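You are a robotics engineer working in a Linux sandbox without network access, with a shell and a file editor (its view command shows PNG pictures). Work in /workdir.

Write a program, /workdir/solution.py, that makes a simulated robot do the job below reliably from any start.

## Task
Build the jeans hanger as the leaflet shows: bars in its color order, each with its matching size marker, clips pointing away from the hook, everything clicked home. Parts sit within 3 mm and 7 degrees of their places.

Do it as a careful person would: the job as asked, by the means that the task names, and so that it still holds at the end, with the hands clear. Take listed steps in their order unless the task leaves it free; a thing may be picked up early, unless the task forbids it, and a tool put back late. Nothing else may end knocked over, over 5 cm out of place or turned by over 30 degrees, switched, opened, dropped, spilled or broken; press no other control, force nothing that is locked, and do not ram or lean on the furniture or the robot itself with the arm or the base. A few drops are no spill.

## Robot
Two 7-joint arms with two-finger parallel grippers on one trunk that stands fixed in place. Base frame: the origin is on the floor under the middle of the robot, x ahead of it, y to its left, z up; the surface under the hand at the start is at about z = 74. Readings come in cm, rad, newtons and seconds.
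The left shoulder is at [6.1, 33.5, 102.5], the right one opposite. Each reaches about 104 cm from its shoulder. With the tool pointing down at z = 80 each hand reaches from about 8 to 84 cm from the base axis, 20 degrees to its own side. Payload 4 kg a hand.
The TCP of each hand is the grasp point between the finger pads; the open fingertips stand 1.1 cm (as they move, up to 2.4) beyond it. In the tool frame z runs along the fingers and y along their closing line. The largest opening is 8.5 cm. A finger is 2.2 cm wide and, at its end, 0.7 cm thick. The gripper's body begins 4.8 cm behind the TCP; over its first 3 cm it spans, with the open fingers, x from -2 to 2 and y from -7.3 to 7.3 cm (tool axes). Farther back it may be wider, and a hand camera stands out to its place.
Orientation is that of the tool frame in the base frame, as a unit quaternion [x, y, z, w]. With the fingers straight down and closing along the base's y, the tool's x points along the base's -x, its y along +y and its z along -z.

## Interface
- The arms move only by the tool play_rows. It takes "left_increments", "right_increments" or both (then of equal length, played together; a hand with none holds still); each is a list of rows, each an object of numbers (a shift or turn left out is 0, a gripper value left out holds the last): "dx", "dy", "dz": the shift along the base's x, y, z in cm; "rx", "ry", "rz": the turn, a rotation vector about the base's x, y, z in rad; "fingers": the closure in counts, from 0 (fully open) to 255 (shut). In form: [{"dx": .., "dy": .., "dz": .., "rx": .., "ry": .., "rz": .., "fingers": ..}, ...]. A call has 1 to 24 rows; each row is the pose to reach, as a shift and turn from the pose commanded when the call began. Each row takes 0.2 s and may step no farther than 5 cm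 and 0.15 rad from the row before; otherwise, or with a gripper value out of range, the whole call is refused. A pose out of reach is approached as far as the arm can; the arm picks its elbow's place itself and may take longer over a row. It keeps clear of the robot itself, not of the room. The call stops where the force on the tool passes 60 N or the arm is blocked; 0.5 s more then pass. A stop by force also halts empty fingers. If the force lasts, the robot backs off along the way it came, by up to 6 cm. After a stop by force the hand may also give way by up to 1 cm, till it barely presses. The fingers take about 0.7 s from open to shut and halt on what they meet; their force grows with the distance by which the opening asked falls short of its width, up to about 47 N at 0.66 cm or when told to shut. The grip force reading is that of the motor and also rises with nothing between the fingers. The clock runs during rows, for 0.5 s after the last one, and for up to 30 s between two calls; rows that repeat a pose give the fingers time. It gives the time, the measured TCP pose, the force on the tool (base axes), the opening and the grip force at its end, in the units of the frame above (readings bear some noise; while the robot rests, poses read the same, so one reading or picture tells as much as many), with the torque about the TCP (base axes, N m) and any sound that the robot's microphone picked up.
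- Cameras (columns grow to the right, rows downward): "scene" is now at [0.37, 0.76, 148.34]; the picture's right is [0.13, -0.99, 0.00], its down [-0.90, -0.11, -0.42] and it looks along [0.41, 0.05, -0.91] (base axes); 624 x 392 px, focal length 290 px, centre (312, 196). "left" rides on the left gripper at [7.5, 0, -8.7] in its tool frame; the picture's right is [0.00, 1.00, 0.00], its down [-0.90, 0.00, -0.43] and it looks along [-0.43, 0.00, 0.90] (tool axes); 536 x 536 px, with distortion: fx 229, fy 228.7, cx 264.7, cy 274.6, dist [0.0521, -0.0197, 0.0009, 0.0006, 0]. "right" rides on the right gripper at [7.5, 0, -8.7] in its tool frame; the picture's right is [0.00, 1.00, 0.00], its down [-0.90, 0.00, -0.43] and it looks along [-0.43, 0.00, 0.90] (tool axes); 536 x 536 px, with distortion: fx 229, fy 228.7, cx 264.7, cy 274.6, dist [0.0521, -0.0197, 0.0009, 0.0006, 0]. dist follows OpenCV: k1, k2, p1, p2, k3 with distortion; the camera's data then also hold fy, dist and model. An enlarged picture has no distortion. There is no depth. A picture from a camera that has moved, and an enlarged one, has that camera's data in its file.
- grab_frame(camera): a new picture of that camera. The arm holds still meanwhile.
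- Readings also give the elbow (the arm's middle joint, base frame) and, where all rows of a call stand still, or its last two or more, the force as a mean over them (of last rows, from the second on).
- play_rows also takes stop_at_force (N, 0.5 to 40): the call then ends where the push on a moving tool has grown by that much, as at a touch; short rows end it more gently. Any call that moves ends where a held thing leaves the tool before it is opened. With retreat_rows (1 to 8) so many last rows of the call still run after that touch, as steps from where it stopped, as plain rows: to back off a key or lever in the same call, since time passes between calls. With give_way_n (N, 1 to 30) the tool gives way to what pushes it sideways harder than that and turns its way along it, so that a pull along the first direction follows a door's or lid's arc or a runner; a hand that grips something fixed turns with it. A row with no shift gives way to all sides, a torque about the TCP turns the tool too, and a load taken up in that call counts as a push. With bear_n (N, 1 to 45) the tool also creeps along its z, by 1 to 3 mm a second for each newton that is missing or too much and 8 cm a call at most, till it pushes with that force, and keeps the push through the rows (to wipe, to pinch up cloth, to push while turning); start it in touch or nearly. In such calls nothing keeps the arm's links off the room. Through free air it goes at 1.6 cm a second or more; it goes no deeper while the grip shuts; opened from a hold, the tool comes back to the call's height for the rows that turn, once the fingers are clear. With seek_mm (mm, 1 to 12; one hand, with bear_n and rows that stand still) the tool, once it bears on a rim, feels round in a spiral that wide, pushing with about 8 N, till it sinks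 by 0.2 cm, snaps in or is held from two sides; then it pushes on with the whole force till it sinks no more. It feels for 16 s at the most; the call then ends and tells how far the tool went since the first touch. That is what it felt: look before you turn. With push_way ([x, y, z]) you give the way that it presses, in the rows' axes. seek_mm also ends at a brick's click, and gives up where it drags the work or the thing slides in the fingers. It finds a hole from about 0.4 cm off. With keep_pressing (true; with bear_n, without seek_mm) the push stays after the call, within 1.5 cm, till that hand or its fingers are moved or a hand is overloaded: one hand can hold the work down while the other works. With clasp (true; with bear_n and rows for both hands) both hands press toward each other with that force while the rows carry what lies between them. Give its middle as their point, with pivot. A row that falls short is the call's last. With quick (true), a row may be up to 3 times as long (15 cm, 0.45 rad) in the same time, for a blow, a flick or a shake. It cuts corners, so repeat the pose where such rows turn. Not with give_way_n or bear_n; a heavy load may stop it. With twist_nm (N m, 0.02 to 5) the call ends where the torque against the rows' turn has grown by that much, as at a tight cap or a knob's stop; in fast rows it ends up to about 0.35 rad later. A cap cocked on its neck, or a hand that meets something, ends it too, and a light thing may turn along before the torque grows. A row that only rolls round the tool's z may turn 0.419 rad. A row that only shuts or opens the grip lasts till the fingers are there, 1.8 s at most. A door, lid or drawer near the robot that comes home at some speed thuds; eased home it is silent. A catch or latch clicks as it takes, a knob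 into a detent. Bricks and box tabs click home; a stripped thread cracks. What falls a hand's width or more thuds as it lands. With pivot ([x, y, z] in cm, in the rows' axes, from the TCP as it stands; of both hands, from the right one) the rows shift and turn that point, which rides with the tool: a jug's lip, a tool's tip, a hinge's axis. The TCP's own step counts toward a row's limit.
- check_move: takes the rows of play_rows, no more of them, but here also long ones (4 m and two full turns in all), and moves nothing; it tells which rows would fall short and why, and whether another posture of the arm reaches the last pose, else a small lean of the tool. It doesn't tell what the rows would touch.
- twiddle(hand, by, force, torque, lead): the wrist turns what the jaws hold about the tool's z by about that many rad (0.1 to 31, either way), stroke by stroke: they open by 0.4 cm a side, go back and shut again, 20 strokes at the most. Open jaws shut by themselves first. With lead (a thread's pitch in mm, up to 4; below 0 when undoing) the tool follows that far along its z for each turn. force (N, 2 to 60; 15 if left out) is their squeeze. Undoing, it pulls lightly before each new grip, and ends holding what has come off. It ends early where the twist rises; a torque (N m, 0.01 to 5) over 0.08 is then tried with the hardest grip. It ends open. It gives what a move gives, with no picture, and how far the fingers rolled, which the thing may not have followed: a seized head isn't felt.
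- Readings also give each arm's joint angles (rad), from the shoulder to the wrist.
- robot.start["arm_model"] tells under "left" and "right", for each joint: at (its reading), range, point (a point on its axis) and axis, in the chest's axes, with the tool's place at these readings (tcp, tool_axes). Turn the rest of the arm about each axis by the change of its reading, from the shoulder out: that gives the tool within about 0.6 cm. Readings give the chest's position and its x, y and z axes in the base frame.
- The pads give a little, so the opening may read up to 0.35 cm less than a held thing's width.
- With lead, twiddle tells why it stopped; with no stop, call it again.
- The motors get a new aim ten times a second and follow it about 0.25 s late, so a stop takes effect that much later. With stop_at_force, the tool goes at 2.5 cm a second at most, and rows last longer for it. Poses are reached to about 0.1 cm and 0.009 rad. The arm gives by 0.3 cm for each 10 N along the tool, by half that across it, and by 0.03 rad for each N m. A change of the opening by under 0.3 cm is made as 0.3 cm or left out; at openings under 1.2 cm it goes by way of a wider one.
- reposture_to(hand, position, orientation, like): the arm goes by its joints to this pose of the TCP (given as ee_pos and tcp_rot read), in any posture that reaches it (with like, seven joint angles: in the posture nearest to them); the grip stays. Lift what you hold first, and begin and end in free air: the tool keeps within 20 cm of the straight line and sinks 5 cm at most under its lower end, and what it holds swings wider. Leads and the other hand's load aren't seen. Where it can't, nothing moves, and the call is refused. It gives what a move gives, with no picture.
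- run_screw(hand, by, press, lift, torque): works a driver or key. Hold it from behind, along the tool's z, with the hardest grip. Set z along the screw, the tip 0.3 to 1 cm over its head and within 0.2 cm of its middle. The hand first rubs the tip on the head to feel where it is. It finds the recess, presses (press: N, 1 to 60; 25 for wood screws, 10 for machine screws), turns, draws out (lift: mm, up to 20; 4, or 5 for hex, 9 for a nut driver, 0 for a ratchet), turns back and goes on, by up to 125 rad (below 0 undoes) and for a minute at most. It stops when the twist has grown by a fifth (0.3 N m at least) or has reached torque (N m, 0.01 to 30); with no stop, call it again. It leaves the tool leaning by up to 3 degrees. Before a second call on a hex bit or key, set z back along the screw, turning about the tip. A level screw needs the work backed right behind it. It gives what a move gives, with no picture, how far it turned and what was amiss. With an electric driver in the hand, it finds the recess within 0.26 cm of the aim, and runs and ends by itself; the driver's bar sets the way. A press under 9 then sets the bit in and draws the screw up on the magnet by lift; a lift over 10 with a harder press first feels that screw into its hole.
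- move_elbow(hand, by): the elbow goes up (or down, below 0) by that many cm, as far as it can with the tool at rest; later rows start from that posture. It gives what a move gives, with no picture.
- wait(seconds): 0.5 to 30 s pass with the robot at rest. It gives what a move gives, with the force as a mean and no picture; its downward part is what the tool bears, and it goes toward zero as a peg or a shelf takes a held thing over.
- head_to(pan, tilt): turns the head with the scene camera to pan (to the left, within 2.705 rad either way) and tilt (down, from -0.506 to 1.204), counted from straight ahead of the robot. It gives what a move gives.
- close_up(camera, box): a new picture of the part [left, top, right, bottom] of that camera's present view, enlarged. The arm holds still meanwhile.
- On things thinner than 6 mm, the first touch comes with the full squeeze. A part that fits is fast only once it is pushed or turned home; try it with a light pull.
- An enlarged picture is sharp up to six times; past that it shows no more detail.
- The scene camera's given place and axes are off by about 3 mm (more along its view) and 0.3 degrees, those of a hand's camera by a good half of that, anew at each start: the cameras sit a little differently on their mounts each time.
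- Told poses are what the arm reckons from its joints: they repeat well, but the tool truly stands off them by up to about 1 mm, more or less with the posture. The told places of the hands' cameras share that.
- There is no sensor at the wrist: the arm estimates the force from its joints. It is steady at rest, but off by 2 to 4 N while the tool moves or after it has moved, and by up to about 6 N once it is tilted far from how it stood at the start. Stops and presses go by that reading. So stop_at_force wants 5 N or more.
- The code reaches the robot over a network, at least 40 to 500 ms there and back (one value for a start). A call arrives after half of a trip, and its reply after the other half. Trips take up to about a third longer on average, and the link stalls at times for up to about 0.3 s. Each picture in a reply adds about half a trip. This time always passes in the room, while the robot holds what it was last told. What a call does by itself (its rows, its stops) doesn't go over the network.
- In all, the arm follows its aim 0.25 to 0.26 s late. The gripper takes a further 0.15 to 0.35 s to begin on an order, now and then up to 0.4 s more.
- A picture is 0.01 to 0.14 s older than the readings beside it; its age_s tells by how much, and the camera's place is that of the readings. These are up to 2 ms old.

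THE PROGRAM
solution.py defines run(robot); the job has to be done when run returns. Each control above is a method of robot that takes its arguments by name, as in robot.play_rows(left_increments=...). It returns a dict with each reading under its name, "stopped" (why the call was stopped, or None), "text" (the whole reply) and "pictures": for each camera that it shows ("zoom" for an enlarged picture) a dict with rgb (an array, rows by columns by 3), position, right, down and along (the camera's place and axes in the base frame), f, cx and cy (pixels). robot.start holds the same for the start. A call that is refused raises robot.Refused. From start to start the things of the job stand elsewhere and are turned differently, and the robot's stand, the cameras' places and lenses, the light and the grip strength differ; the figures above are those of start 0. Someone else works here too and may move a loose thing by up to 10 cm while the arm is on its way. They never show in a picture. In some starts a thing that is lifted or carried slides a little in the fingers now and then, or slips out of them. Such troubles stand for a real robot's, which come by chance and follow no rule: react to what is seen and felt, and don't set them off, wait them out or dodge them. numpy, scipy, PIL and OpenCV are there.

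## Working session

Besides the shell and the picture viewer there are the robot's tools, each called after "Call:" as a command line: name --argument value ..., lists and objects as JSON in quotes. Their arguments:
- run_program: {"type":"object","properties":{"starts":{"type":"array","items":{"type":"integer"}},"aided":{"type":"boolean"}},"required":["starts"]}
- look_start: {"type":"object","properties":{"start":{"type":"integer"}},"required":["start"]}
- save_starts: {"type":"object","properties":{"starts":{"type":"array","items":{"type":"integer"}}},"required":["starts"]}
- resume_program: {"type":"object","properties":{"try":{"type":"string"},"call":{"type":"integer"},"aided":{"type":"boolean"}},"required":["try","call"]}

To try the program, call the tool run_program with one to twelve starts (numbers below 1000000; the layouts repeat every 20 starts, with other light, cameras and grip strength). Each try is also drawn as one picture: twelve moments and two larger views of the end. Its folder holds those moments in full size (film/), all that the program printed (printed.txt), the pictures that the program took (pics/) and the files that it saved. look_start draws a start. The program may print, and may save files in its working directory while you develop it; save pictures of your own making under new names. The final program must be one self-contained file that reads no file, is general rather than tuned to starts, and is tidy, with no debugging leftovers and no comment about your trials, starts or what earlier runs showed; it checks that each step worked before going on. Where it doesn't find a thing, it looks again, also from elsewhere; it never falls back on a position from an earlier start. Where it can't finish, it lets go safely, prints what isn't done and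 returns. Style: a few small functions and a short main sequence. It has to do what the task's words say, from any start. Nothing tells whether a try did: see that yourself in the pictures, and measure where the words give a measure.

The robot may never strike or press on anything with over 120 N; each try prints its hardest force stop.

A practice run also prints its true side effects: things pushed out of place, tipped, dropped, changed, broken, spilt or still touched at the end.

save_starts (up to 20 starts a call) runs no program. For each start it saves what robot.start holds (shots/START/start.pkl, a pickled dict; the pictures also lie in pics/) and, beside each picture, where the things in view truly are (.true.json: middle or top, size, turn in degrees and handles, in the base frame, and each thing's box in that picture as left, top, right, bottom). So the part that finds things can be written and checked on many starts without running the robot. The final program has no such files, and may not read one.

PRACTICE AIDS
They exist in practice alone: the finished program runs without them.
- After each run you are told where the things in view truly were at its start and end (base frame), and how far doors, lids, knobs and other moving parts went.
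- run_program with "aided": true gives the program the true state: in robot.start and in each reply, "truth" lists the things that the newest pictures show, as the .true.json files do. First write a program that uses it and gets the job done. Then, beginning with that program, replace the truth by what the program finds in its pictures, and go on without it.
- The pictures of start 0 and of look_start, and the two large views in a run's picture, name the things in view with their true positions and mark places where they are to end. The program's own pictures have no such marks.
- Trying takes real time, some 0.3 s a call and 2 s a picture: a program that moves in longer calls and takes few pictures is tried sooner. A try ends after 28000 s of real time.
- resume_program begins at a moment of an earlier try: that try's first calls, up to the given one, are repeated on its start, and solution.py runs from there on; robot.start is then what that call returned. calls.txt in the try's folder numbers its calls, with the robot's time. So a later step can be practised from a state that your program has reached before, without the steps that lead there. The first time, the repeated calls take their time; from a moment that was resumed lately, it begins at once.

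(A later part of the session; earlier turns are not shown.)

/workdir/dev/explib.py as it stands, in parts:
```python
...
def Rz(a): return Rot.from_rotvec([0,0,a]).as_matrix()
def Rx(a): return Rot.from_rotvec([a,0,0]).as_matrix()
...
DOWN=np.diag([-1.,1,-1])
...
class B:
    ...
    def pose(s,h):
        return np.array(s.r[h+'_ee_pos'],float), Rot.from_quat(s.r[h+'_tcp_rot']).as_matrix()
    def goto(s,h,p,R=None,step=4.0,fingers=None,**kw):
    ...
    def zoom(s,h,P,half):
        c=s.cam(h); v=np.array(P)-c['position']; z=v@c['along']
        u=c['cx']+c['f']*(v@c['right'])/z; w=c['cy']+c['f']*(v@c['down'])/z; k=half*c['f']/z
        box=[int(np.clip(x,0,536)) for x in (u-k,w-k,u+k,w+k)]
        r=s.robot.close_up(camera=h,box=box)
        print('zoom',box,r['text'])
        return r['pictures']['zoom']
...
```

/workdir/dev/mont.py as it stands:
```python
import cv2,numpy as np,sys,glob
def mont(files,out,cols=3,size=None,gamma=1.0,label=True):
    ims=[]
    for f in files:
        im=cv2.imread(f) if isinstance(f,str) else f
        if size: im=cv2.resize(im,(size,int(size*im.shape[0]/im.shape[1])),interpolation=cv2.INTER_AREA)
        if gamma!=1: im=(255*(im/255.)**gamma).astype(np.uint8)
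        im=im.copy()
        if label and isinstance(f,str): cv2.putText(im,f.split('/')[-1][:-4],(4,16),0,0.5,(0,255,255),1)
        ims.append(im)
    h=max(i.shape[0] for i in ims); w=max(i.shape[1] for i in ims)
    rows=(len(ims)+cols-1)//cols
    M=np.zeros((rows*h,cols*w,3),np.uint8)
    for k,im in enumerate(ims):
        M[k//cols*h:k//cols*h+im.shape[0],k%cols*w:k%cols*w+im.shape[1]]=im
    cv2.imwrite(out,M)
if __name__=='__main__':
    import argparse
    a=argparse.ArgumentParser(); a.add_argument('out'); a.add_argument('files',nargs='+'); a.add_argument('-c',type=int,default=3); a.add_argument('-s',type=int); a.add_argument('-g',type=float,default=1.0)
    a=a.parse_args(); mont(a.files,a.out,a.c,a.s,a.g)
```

View /tmp/a.png

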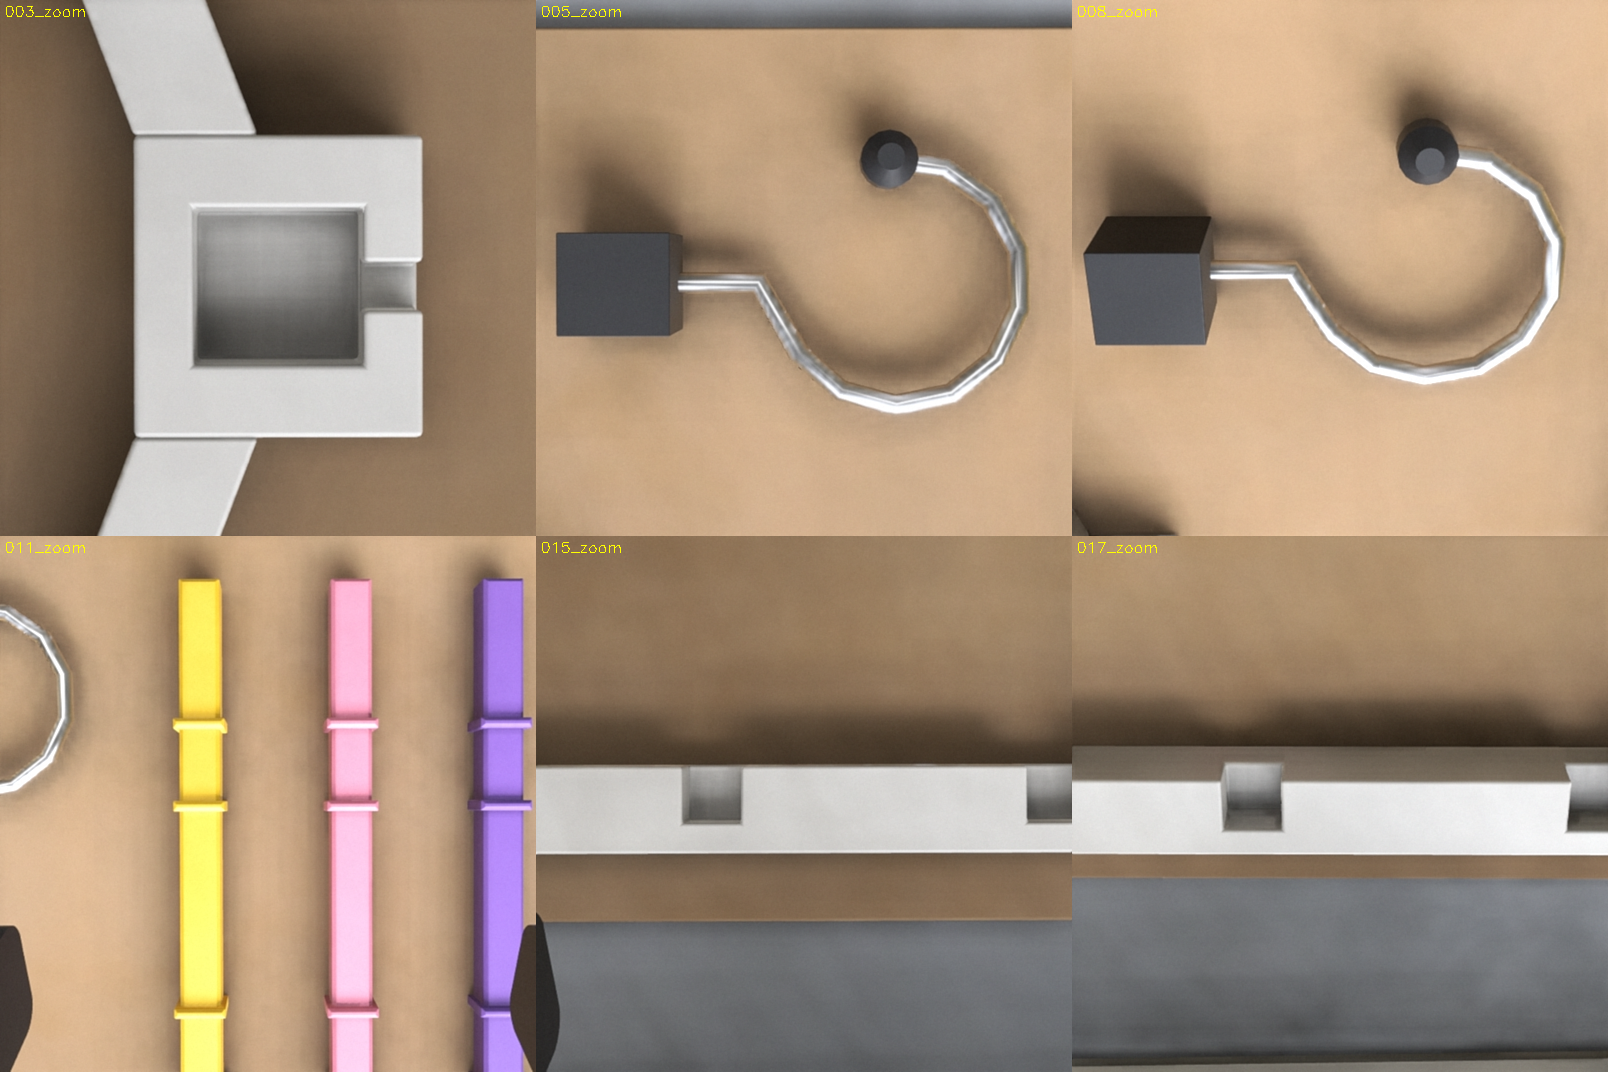

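View /tmp/b.png

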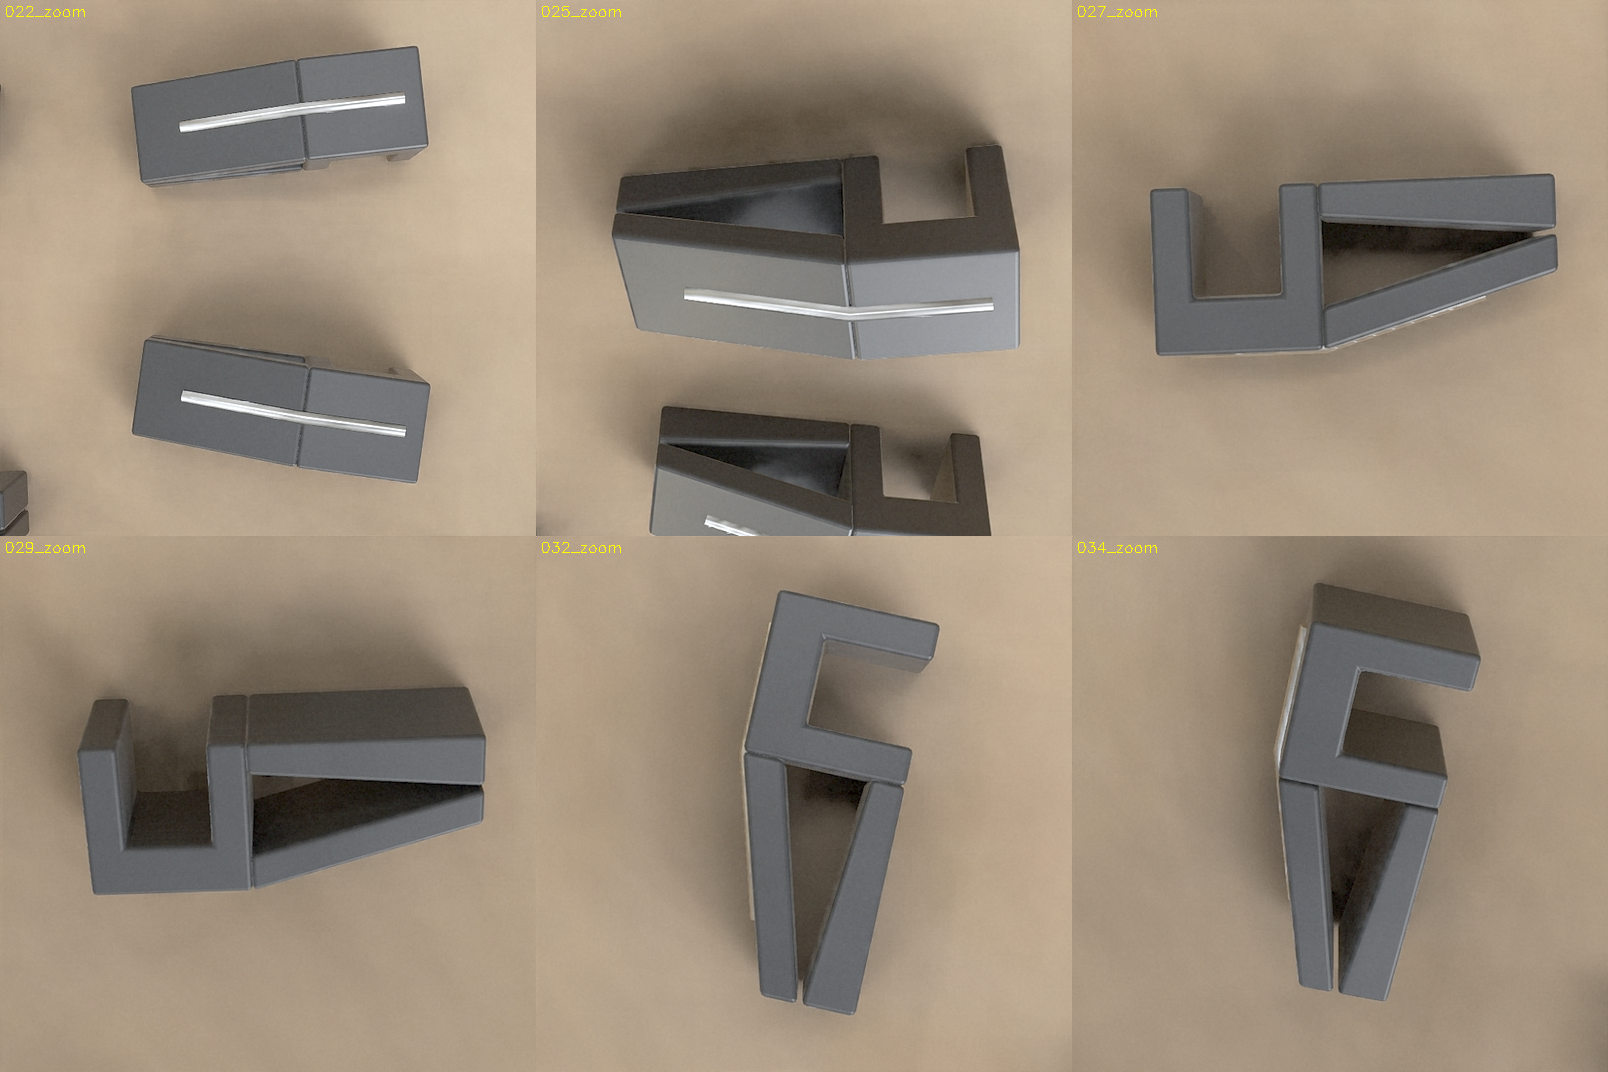

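View /tmp/c.png

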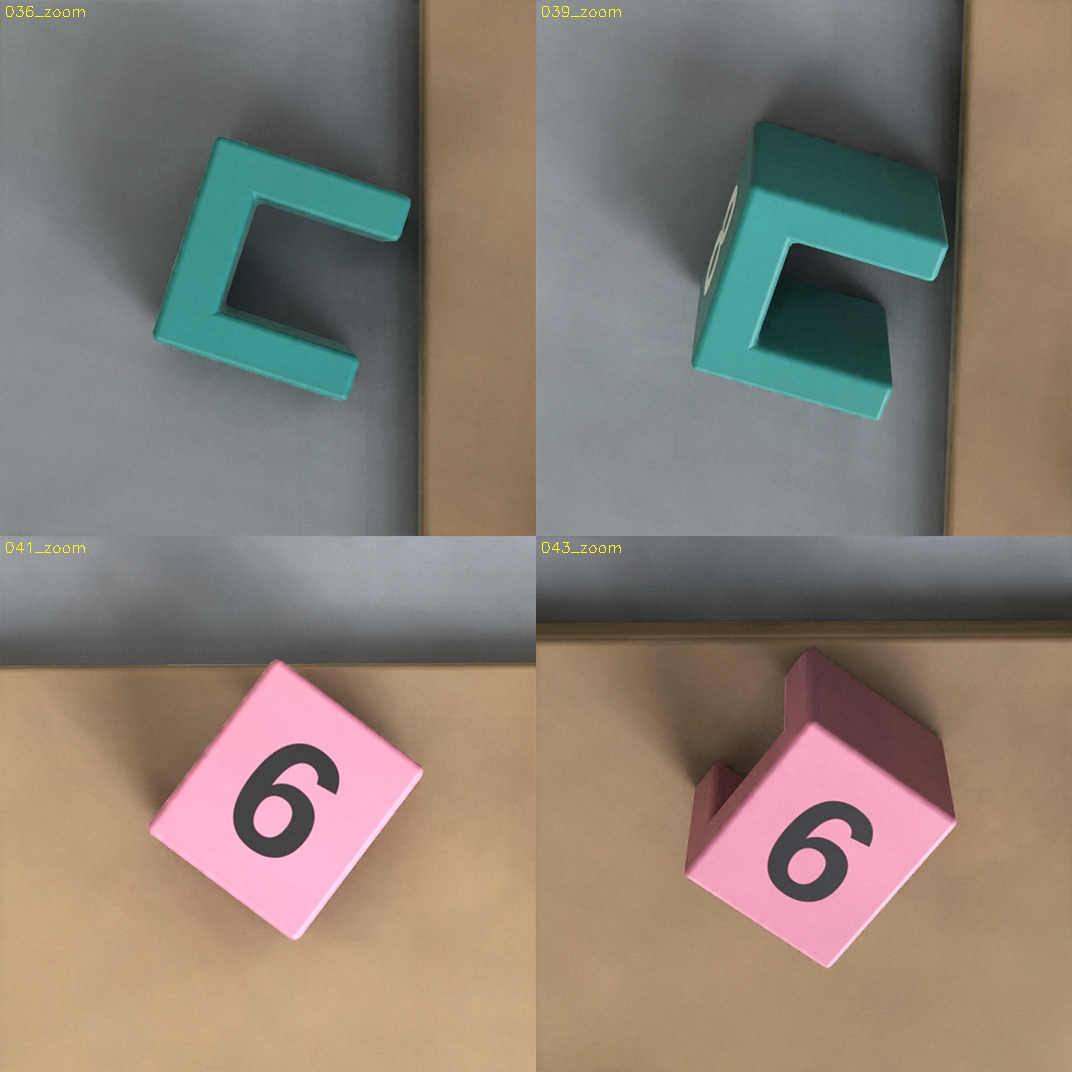

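```bash
cd /workdir; cat > /tmp/m.py <<'E'
import pickle, cv2, numpy as np, json
for s in range(20):
    t=json.load(open(f'shots/{s}/pics/000_scene.true.json'))['things']
    for c in ('left','right'):
        for th in json.load(open(f'shots/{s}/pics/000_{c}.true.json'))['things']:
            if not any(th['centre']==o['centre'] for o in t): t.append(th)
    print(s,' | '.join('%s %.0f,%.0f,%.1f y%d t%d'%(th['name'].replace('hanger ','').replace('size marker','M'),*th['centre'],th['yaw'],th['tilt']) for th in t))
E
python3 /tmp/m.py
```

```text
0 frame 45,4,75.4 y-90 t0 | hook 34,26,75.7 y-90 t0 | pink bar 45,40,75.3 y-90 t0 | teal bar 45,48,75.3 y-90 t0 | yellow bar 45,35,75.3 y-90 t0 | purple bar 45,44,75.3 y-90 t0 | clip 39,-21,75.8 y-84 t0 | clip 45,-21,75.8 y-98 t0 | clip 53,-18,75.6 y-13 t90 | clip 64,-25,75.3 y38 t95 | clip 38,-30,75.8 y-98 t0 | clip 48,-30,75.6 y92 t90 | clip 51,-38,75.0 y153 t90 | clip 60,-32,75.6 y3 t90 | pink M 30,-17,75.7 y-37 t0 | teal M 34,-38,75.0 y-18 t90
1 frame 50,5,75.4 y-90 t0 | hook 40,27,75.7 y-90 t0 | pink bar 51,40,75.3 y-90 t0 | teal bar 51,49,75.3 y-90 t0 | yellow bar 51,35,75.3 y-90 t0 | purple bar 51,44,75.3 y-90 t0 | clip 43,-20,75.6 y102 t90 | clip 50,-21,75.8 y-98 t0 | clip 55,-23,75.6 y96 t90 | clip 62,-20,75.6 y31 t90 | clip 44,-30,75.8 y-98 t0 | clip 49,-30,75.6 y81 t90 | clip 54,-37,75.4 y-70 t93 | clip 63,-33,75.6 y109 t90 | pink M 33,-22,75.4 y115 t26 | teal M 44,-36,75.4 y-121 t20
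2 frame 55,-1,75.4 y-90 t0 | hook 44,21,75.7 y-90 t0 | pink bar 55,34,75.3 y-90 t0 | teal bar 61,43,75.3 y86 t0 | yellow bar 55,30,75.3 y-90 t0 | purple bar 55,39,75.3 y-90 t0 | clip 48,-21,75.6 y0 t90 | clip 55,-26,75.8 y-98 t0 | clip 61,-26,75.8 y-87 t0 | clip 76,-28,75.0 y123 t90 | clip 50,-36,75.6 y111 t90 | clip 56,-37,75.6 y-75 t90 | clip 61,-35,75.8 y-84 t0 | clip 73,-35,75.4 y-29 t85 | pink M 42,-29,75.7 y-90 t0 | teal M 44,-38,75.7 y-18 t0
3 frame 40,9,75.4 y-91 t0 | hook 30,31,75.7 y-91 t0 | pink bar 41,44,75.3 y-91 t0 | teal bar 41,53,75.3 y-91 t0 | yellow bar 41,40,75.3 y-91 t0 | purple bar 41,49,75.3 y-91 t0 | clip 32,-15,75.6 y-19 t90 | clip 40,-16,75.8 y-99 t0 | clip 46,-12,75.6 y173 t90 | clip 54,-20,75.6 y166 t90 | clip 28,-26,75.6 y-158 t90 | clip 22,-26,75.3 y93 t72 | clip 46,-32,75.5 y33 t99 | clip 53,-28,75.6 y-63 t90 | pink M 26,-15,75.7 y-178 t0 | teal M 42,-24,75.7 y151 t0
4 frame 40,-1,75.4 y-90 t0 | hook 30,21,75.7 y-90 t0 | pink bar 40,34,75.3 y-90 t0 | teal bar 45,43,75.3 y-96 t0 | yellow bar 35,30,75.3 y89 t0 | purple bar 51,39,75.3 y-91 t0 | clip 33,-25,75.6 y-50 t90 | clip 40,-26,75.8 y-98 t0 | clip 46,-26,75.8 y-87 t0 | clip 58,-26,75.4 y-120 t82 | clip 32,-39,75.6 y-129 t90 | clip 40,-35,75.8 y-87 t0 | clip 46,-34,75.6 y-24 t90 | clip 54,-36,75.6 y154 t90 | pink M 26,-28,75.7 y101 t0 | teal M 50,-42,75.4 y-114 t20
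5 frame 46,4,75.4 y-90 t0 | hook 35,26,75.7 y-90 t0 | pink bar 46,40,75.3 y-90 t0 | teal bar 46,49,75.3 y-90 t0 | yellow bar 46,35,75.3 y-90 t0 | purple bar 46,44,75.3 y-90 t0 | clip 39,-20,75.6 y25 t90 | clip 47,-25,75.6 y-101 t90 | clip 47,-19,75.6 y14 t90 | clip 59,-22,75.6 y77 t90 | clip 38,-30,75.8 y-98 t0 | clip 45,-33,75.6 y-101 t90 | clip 63,-32,75.4 y-74 t80 | clip 57,-30,75.8 y-98 t0 | pink M 27,-22,75.1 y-9 t0 | teal M 28,-30,75.4 y11 t20
6 frame 50,4,75.4 y-90 t0 | hook 40,26,75.7 y-90 t0 | pink bar 50,40,75.3 y-90 t0 | teal bar 50,48,75.3 y-90 t0 | yellow bar 50,35,75.3 y-90 t0 | purple bar 50,44,75.3 y-90 t0 | clip 33,-26,75.5 y-179 t90 | clip 50,-21,75.8 y-98 t0 | clip 56,-21,75.8 y-87 t0 | clip 66,-19,75.6 y-75 t90 | clip 43,-30,75.8 y-98 t0 | clip 50,-30,75.8 y-87 t0 | clip 60,-37,75.4 y20 t101 | clip 62,-30,75.8 y-98 t0 | pink M 40,-23,75.7 y-5 t0 | teal M 36,-42,75.1 y-84 t0
7 frame 50,-1,75.4 y-90 t0 | hook 40,21,75.7 y-90 t0 | pink bar 50,34,75.3 y-90 t0 | teal bar 50,44,75.3 y-90 t0 | yellow bar 50,30,75.3 y-90 t0 | purple bar 50,39,75.3 y-90 t0 | clip 35,-26,75.6 y-137 t90 | clip 51,-24,75.6 y71 t90 | clip 56,-26,75.8 y-87 t0 | clip 64,-29,75.6 y88 t90 | clip 43,-35,75.8 y-98 t0 | clip 53,-34,75.6 y-90 t90 | clip 58,-34,75.6 y-89 t90 | clip 65,-39,75.6 y-74 t90 | pink M 32,-8,75.4 y34 t20 | teal M 41,-41,75.7 y-179 t0
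8 frame 50,14,75.4 y-90 t0 | hook 40,36,75.7 y-90 t0 | pink bar 50,50,75.3 y-90 t0 | teal bar 50,58,75.3 y-90 t0 | yellow bar 50,45,75.3 y-90 t0 | purple bar 50,54,75.3 y-90 t0 | clip 73,-13,75.0 y121 t90 | clip 50,-11,75.8 y-98 t0 | clip 56,-11,75.8 y-87 t0 | clip 63,-11,75.8 y-84 t0 | clip 45,-22,75.6 y-65 t90 | clip 50,-20,75.8 y-87 t0 | clip 56,-20,75.8 y-84 t0 | clip 68,-22,75.4 y-18 t85 | pink M 42,-8,75.7 y-77 t0 | teal M 39,-24,75.7 y-110 t0
9 frame 45,-1,75.4 y-90 t0 | hook 34,24,75.7 y-4 t0 | pink bar 45,34,75.3 y-90 t0 | teal bar 45,44,75.3 y-90 t0 | yellow bar 45,30,75.3 y-90 t0 | purple bar 45,39,75.3 y-90 t0 | clip 38,-33,75.6 y-15 t90 | clip 45,-26,75.8 y-98 t0 | clip 51,-26,75.8 y-87 t0 | clip 59,-22,75.6 y13 t90 | clip 59,-33,75.6 y22 t90 | clip 39,-38,75.6 y163 t90 | clip 51,-35,75.8 y-84 t0 | clip 57,-40,75.6 y25 t90 | pink M 39,-24,75.7 y-133 t0 | teal M 46,-35,75.7 y-146 t0
10 frame 50,9,75.4 y-90 t0 | hook 39,31,75.7 y-90 t0 | pink bar 50,44,75.3 y-90 t0 | teal bar 50,54,75.3 y-90 t0 | yellow bar 50,40,75.3 y-90 t0 | purple bar 50,49,75.3 y-90 t0 | clip 69,-13,75.3 y54 t107 | clip 50,-18,75.6 y-10 t90 | clip 56,-16,75.8 y-87 t0 | clip 61,-16,75.6 y-78 t90 | clip 44,-25,75.6 y88 t90 | clip 50,-25,75.8 y-87 t0 | clip 56,-25,75.8 y-84 t0 | clip 63,-30,75.6 y-47 t90 | pink M 42,-18,75.7 y69 t0 | teal M 34,-29,75.7 y-42 t0
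11 frame 50,9,75.4 y-90 t0 | hook 56,32,75.7 y172 t0 | pink bar 45,45,75.3 y-88 t0 | teal bar 50,54,75.3 y-90 t0 | yellow bar 50,40,75.3 y-90 t0 | purple bar 50,49,75.3 y-90 t0 | clip 39,-18,75.6 y61 t90 | clip 50,-13,75.6 y-39 t90 | clip 56,-16,75.8 y-87 t0 | clip 75,-22,75.0 y101 t90 | clip 40,-24,75.6 y-179 t90 | clip 50,-31,75.6 y-57 t90 | clip 60,-29,75.6 y-113 t90 | clip 67,-30,75.5 y-10 t88 | pink M 32,7,75.4 y164 t18 | teal M 48,-24,75.7 y-130 t0
12 frame 45,9,75.4 y-90 t0 | hook 34,31,75.7 y-90 t0 | pink bar 45,44,75.3 y-90 t0 | teal bar 45,54,75.3 y-90 t0 | yellow bar 45,40,75.3 y-90 t0 | purple bar 45,49,75.3 y-90 t0 | clip 34,-22,75.6 y-37 t90 | clip 41,-17,75.6 y-11 t90 | clip 53,-18,75.6 y107 t90 | clip 61,-14,75.6 y-51 t90 | clip 38,-30,75.6 y-154 t90 | clip 45,-25,75.8 y-87 t0 | clip 52,-28,75.6 y77 t90 | clip 59,-26,75.6 y179 t90 | pink M 35,-16,75.7 y-110 t0 | teal M 27,-24,75.4 y5 t16
13 frame 40,-1,75.4 y-90 t0 | hook 30,21,75.7 y-90 t0 | pink bar 40,34,75.3 y-90 t0 | teal bar 40,44,75.3 y-90 t0 | yellow bar 40,30,75.3 y-90 t0 | purple bar 40,39,75.3 y-90 t0 | clip 32,-27,75.6 y-49 t90 | clip 38,-26,75.6 y-61 t90 | clip 47,-23,75.6 y-96 t90 | clip 67,-32,75.0 y149 t90 | clip 33,-35,75.8 y-98 t0 | clip 37,-34,75.6 y-95 t90 | clip 46,-37,75.6 y-39 t90 | clip 52,-35,75.8 y-98 t0 | pink M 23,-28,75.4 y135 t20 | teal M 23,-38,75.5 y56 t20
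14 frame 40,4,75.4 y-90 t0 | hook 30,26,75.7 y-90 t0 | pink bar 37,38,75.3 y90 t0 | teal bar 40,48,75.3 y-90 t0 | yellow bar 40,35,75.3 y-90 t0 | purple bar 40,44,75.3 y-90 t0 | clip 64,-21,75.0 y43 t90 | clip 37,-18,75.6 y-99 t90 | clip 46,-24,75.6 y-147 t90 | clip 54,-20,75.6 y-111 t90 | clip 34,-28,75.6 y-146 t90 | clip 42,-30,75.6 y11 t90 | clip 44,-36,75.6 y-1 t90 | clip 56,-30,75.6 y-130 t90 | pink M 27,-17,75.7 y-76 t0 | teal M 36,-37,75.4 y135 t20
15 frame 50,-1,75.4 y-90 t0 | hook 40,21,75.7 y-90 t0 | pink bar 54,34,75.3 y-92 t0 | teal bar 50,44,75.3 y-90 t0 | yellow bar 50,30,75.3 y-90 t0 | purple bar 50,39,75.3 y-90 t0 | clip 44,-26,75.8 y-84 t0 | clip 50,-26,75.8 y-98 t0 | clip 56,-26,75.8 y-87 t0 | clip 75,-27,75.0 y-171 t90 | clip 61,-42,75.5 y179 t64 | clip 50,-35,75.8 y-87 t0 | clip 46,-39,75.6 y82 t90 | clip 63,-34,75.6 y149 t90 | pink M 37,-29,75.7 y-90 t0 | teal M 54,-43,75.0 y0 t90
16 frame 55,9,75.4 y-90 t0 | hook 44,31,75.7 y-90 t0 | pink bar 58,45,75.3 y-91 t0 | teal bar 55,54,75.3 y-90 t0 | yellow bar 55,40,75.3 y-90 t0 | purple bar 55,49,75.3 y-90 t0 | clip 49,-16,75.8 y-84 t0 | clip 55,-18,75.6 y8 t90 | clip 62,-14,75.6 y157 t90 | clip 41,-13,75.6 y-55 t90 | clip 67,-30,75.6 y-74 t90 | clip 55,-25,75.8 y-87 t0 | clip 48,-30,75.6 y-179 t90 | clip 68,-24,75.6 y25 t90 | pink M 48,-22,75.7 y144 t0 | teal M 40,-32,75.4 y-48 t20
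17 frame 50,-1,75.4 y-90 t0 | hook 40,21,75.7 y-90 t0 | pink bar 48,35,75.3 y92 t0 | teal bar 50,44,75.3 y-90 t0 | yellow bar 50,30,75.3 y-90 t0 | purple bar 50,39,75.3 y-90 t0 | clip 32,-14,75.3 y-82 t103 | clip 51,-26,75.6 y75 t90 | clip 56,-26,75.8 y-87 t0 | clip 63,-24,75.6 y-54 t90 | clip 43,-35,75.8 y-98 t0 | clip 50,-35,75.8 y-87 t0 | clip 56,-35,75.8 y-84 t0 | clip 62,-42,75.4 y-54 t96 | pink M 32,-30,75.4 y168 t17 | teal M 38,-42,75.6 y47 t21
18 frame 45,9,75.4 y-90 t0 | hook 34,31,75.7 y-90 t0 | pink bar 45,44,75.3 y-90 t0 | teal bar 45,54,75.3 y-90 t0 | yellow bar 45,40,75.3 y-90 t0 | purple bar 45,49,75.3 y-90 t0 | clip 39,-16,75.8 y-84 t0 | clip 44,-12,75.6 y-38 t90 | clip 51,-16,75.8 y-87 t0 | clip 64,-15,75.0 y90 t164 | clip 35,-30,75.6 y104 t90 | clip 45,-25,75.8 y-87 t0 | clip 55,-32,75.5 y91 t90 | clip 62,-30,75.5 y-170 t88 | pink M 32,-23,75.7 y148 t0 | teal M 49,-32,75.4 y-21 t22
19 frame 40,9,75.4 y-90 t0 | hook 30,31,75.7 y-90 t0 | pink bar 40,44,75.3 y-90 t0 | teal bar 40,54,75.3 y-90 t0 | yellow bar 40,40,75.3 y-90 t0 | purple bar 40,49,75.3 y-90 t0 | clip 32,-14,75.6 y-63 t90 | clip 40,-16,75.8 y-98 t0 | clip 45,-14,75.6 y81 t90 | clip 27,-14,75.6 y79 t90 | clip 35,-30,75.6 y130 t90 | clip 40,-25,75.8 y-87 t0 | clip 45,-24,75.6 y-27 t90 | clip 52,-25,75.8 y-98 t0 | pink M 32,-20,75.7 y6 t0 | teal M 27,-28,75.7 y-90 t0
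```

View /tmp/sc6.png

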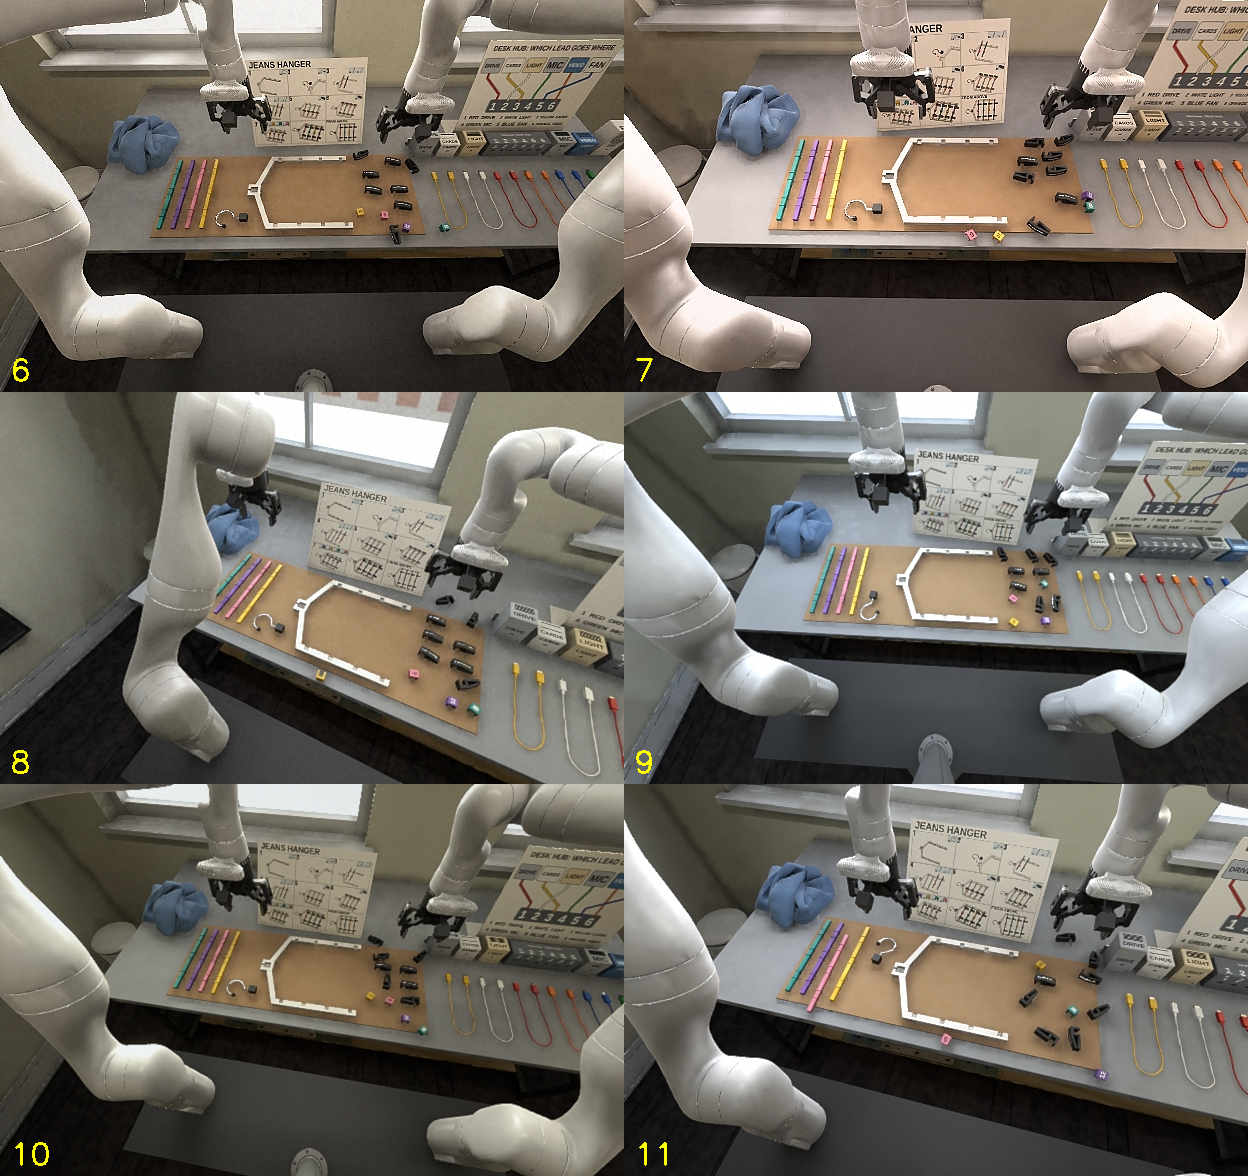

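View /tmp/sc12.png

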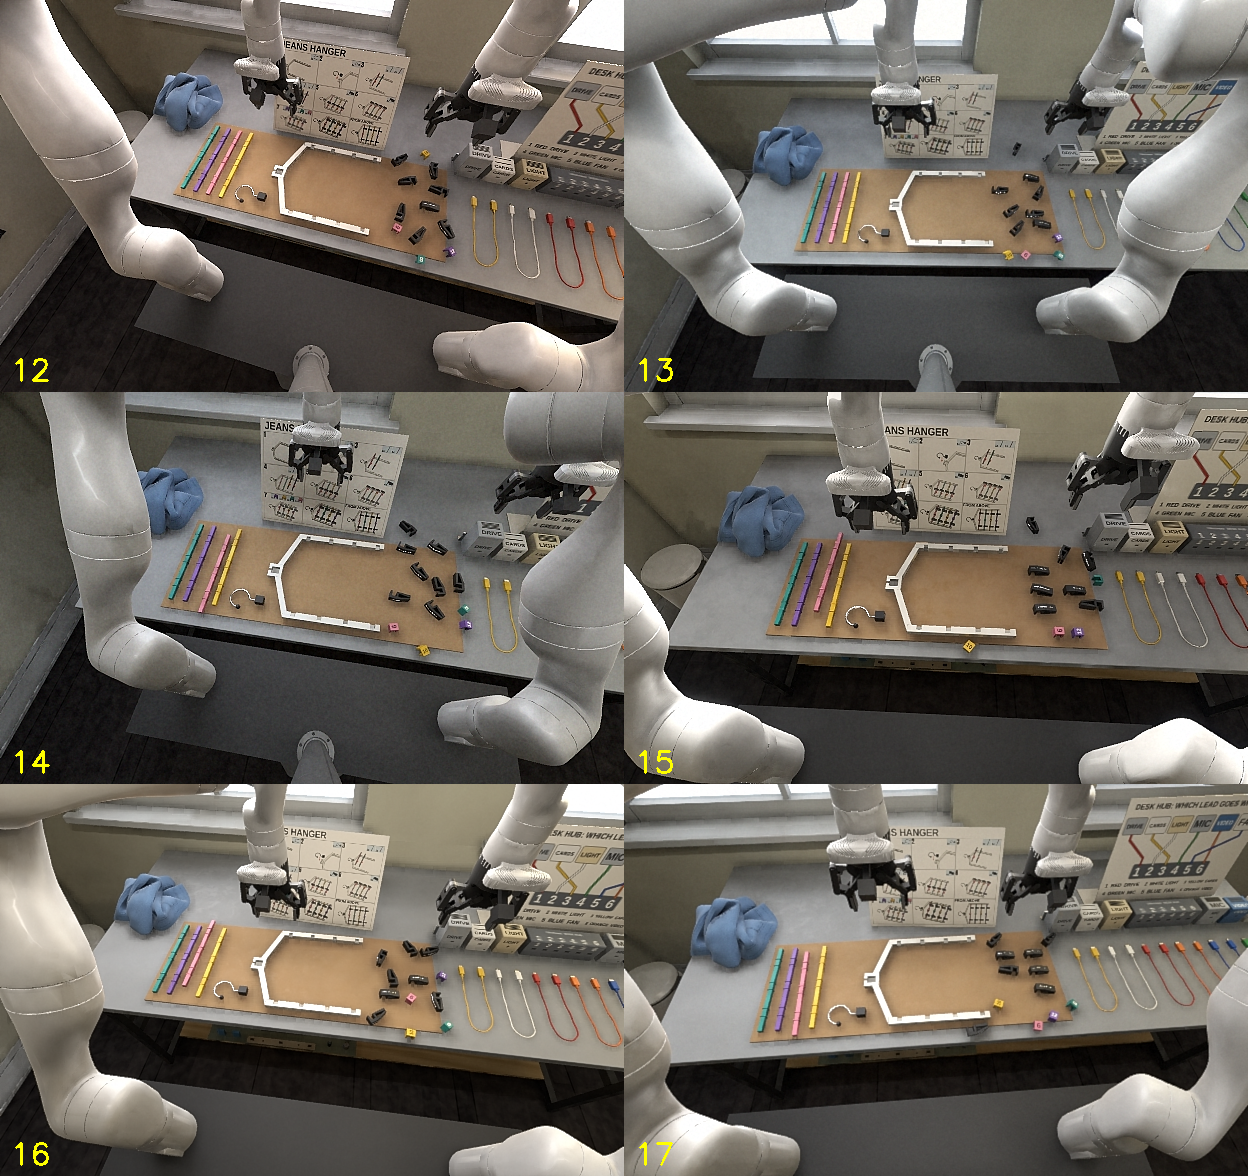

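```bash
cd /workdir; cat > dev/meas.py <<'E'
import json,numpy as np,cv2
def load(f):
    c=json.load(open(f[:-4]+'.json')); c={k:(np.array(v) if isinstance(v,list) else v) for k,v in c.items()}; c['img']=cv2.imread(f); return c
def ray(c,u,v): return c['along']+c['right']*(u+.5-c['cx'])/c['f']+c['down']*(v+.5-c['cy'])/c['f']
def bp(c,u,v,z):
    d=ray(c,u,v); return c['position']+d*(z-c['position'][2])/d[2]
def ortho(c,z,x0,x1,y0,y1,s):
    ys=np.arange(y1,y0,-1/s); xs=np.arange(x1,x0,-1/s)
    X,Y=np.meshgrid(xs,ys,indexing='ij'); P=np.stack([X,Y,np.full_like(X,z)],-1)-c['position']
    d=P@c['along']; a=P@c['right']/d; b=P@c['down']/d
    if 'dist' in c:
        k=c['dist']; r2=a*a+b*b; g=1+k[0]*r2+k[1]*r2*r2
        a,b=a*g+2*k[2]*a*b+k[3]*(r2+2*a*a), b*g+k[2]*(r2+2*b*b)+2*k[3]*a*b
    u=c['cx']+c['f']*a-.5; v=c['cy']+c.get('fy',c['f'])*b-.5
    return cv2.remap(c['img'],u.astype('f4'),v.astype('f4'),cv2.INTER_CUBIC)
E
cd dev; python3 - <<'E'
from meas import *
np.set_printoptions(precision=2,suppress=True)
d='../runs/004_start0/pics/'
c=load(d+'003_zoom.png'); print(c['position'],c['f'],c['cx'],c['cy'])
for p in [(135,136),(422,136),(422,437),(135,437),(193,207),(364,207),(364,365),(193,365),(420,260),(420,312),(256,133),(85,0),(206,0),(99,535),(221,535)]: print(p,bp(c,*p,76.2))
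c=load(d+'015_zoom.png')
for p in [(683,765),(743,765),(743,823),(683,823),(1028,765),(700,853)]: print(p,bp(c,p[0]-536,p[1]-536,76.2))
c=load(d+'011_zoom.png')
for p in [(179,579),(221,579),(174,720),(227,728),(174,802),(227,809),(174,1009),(227,1017)]: print(p,bp(c,p[0],p[1]-536,75.85))
c=load(d+'005_zoom.png')
for p in [(556,233),(670,233),(670,335),(556,335),(891,156)]: print(p,bp(c,p[0]-536,p[1],76.8))
for p in [(679,283),(760,283),(1020,275),(897,405)]: print(p,bp(c,p[0]-536,p[1],76.0))
E
cd ..; python3 dev/mont.py /tmp/a.png runs/004_start0/pics/*left.png runs/004_start0/pics/*right.png -c 3
```

```text
[44.94 19.49 96.08] 1334.7 269.1 271.6
(135, 136) [43.   17.53 76.2 ]
(422, 136) [43.   21.81 76.2 ]
(422, 437) [47.48 21.81 76.2 ]
(135, 437) [47.48 17.53 76.2 ]
(193, 207) [44.05 18.4  76.2 ]
(364, 207) [44.05 20.94 76.2 ]
(364, 365) [46.41 20.95 76.2 ]
(193, 365) [46.41 18.4  76.2 ]
(420, 260) [44.84 21.78 76.2 ]
(420, 312) [45.62 21.78 76.2 ]
(256, 133) [42.95 19.34 76.2 ]
(85, 0) [40.97 16.79 76.2 ]
(206, 0) [40.97 18.59 76.2 ]
(99, 535) [48.94 17.   76.2 ]
(221, 535) [48.94 18.81 76.2 ]
(683, 765) [58.05  3.38 76.2 ]
(743, 765) [58.05  4.71 76.2 ]
(743, 823) [59.34  4.71 76.2 ]
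(683, 823) [59.34  3.37 76.2 ]
(1028, 765) [58.06 11.06 76.2 ]
(700, 853) [60.01  3.75 76.2 ]
(179, 579) [31.13 34.46 75.85]
(221, 579) [31.13 35.72 75.85]
(174, 720) [35.36 34.29 75.85]
(227, 728) [35.6  35.89 75.85]
(174, 802) [37.83 34.29 75.85]
(227, 809) [38.04 35.88 75.85]
(174, 1009) [44.08 34.27 75.85]
(227, 1017) [44.32 35.87 75.85]
(556, 233) [33.65 20.73 76.8 ]
(670, 233) [33.65 23.2  76.8 ]
(670, 335) [35.86 23.2  76.8 ]
(556, 335) [35.86 20.73 76.8 ]
(891, 156) [31.98 27.98 76.8 ]
(679, 283) [34.75 23.28 76.  ]
(760, 283) [34.75 25.11 76.  ]
(1020, 275) [34.56 30.97 76.  ]
(897, 405) [37.5 28.2 76. ]
```

View /tmp/a.png

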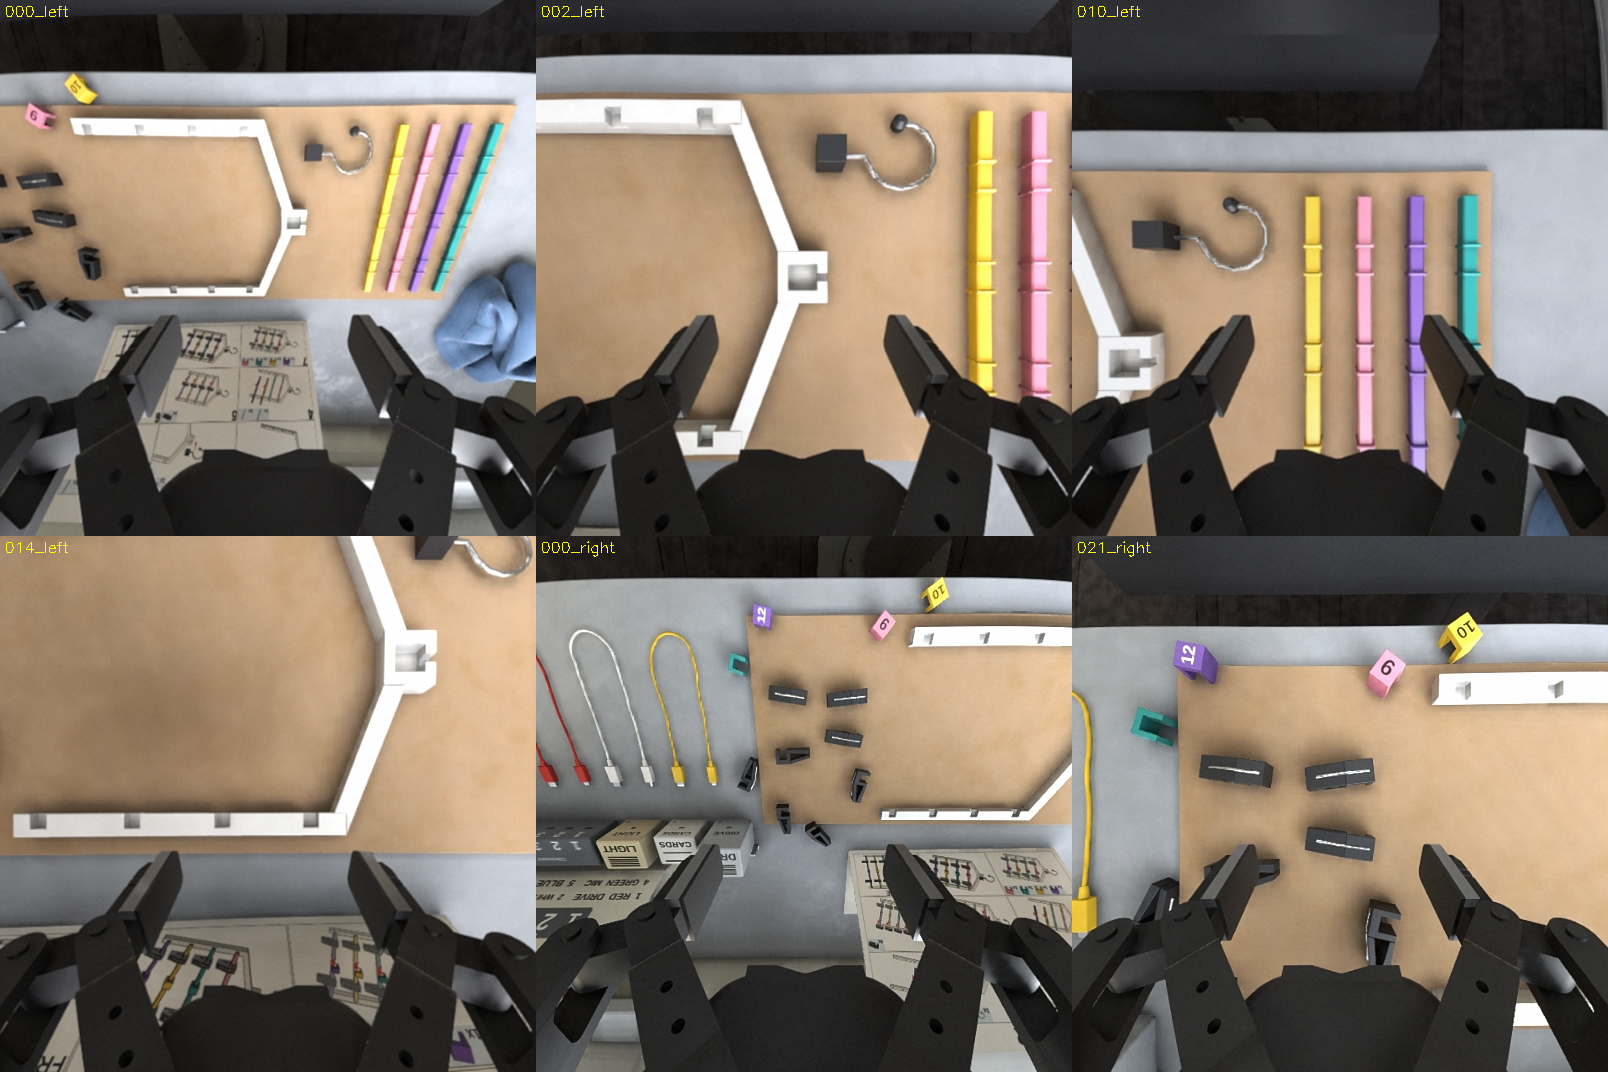

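```bash
cd /workdir; cat > dev/e2.py <<'E'
def run(robot):
    np.set_printoptions(precision=4,suppress=True)
    b=B(robot)
    # finger gap against counts
    b.goto('left',[42,5,84],DOWN)
    for c in (0,40,80,120,160,180,200,220,255):
        r=robot.play_rows(left_increments=[dict(fingers=c)])
        print('counts',c,r['left_finger_gap'],r['left_grasp_force'],r['clock'],r['left_ee_pos'])
        if c in (0,80,180,255): robot.close_up(camera='left',box=[115,200,415,500])
    b.r=r
    # fine positioning
    tgt=np.array([42,5,80.])
    b.goto('left',tgt,DOWN)
    for trial in range(3):
        for k in range(4):
            p,R=b.pose('left'); e=tgt-p; w=Rot.from_matrix(DOWN@R.T).as_rotvec()
            print('err',e,w,b.r['clock'],b.r['left_force'])
            b.r=robot.play_rows(left_increments=[dict(zip(('dx','dy','dz','rx','ry','rz'),map(float,np.r_[e,w])))])
        b.r=robot.wait(seconds=1); p,R=b.pose('left'); print('after wait',tgt-p,Rot.from_matrix(DOWN@R.T).as_rotvec())
        tgt=tgt+[[2,1,0],[0,0,-1],[0,0,0]][trial]
        b.goto('left',tgt,DOWN)
    for k in range(6):
        b.r=robot.play_rows(left_increments=[dict(dx=0.02)]); print('creep',b.pose('left')[0],b.r['left_tcp_rot'])
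    for k in range(6):
        b.r=robot.play_rows(left_increments=[dict(dx=-0.02)]); print('creep',b.pose('left')[0],b.r['left_tcp_rot'])
    # touches
    for c in (255,180,80,0):
        b.goto('left',[42,5,78.2 if c>100 else 77.5],DOWN,fingers=c)
        b.r=robot.play_rows(left_increments=[dict(fingers=c)])
        b.r=robot.play_rows(left_increments=[dict(dz=-0.25*(i+1)) for i in range(12)],stop_at_force=6)
        print(b.r['text'])
        b.goto('left',[42,5,79],DOWN)
    # the left hand seen by the right camera and the head
    b.goto('left',[42,14,92],DOWN,fingers=0)
    Rr=Rx(0.9)@Rz(np.pi/2)@DOWN
    b.goto('right',[42,-12,100],Rr)
    for yaw in (0,np.pi/2,np.pi):
        b.goto('left',[42,14,92],Rz(yaw*0.999)@DOWN)
        robot.grab_frame(camera='right'); b.zoom('right',[42,14,101],14)
        b.r=robot.play_rows(left_increments=[dict(fingers=180)]); b.zoom('right',[42,14,97],9)
        b.r=robot.play_rows(left_increments=[dict(fingers=0)])
E
cat dev/explib.py dev/e2.py > solution.py
```

```text
(no output)
```

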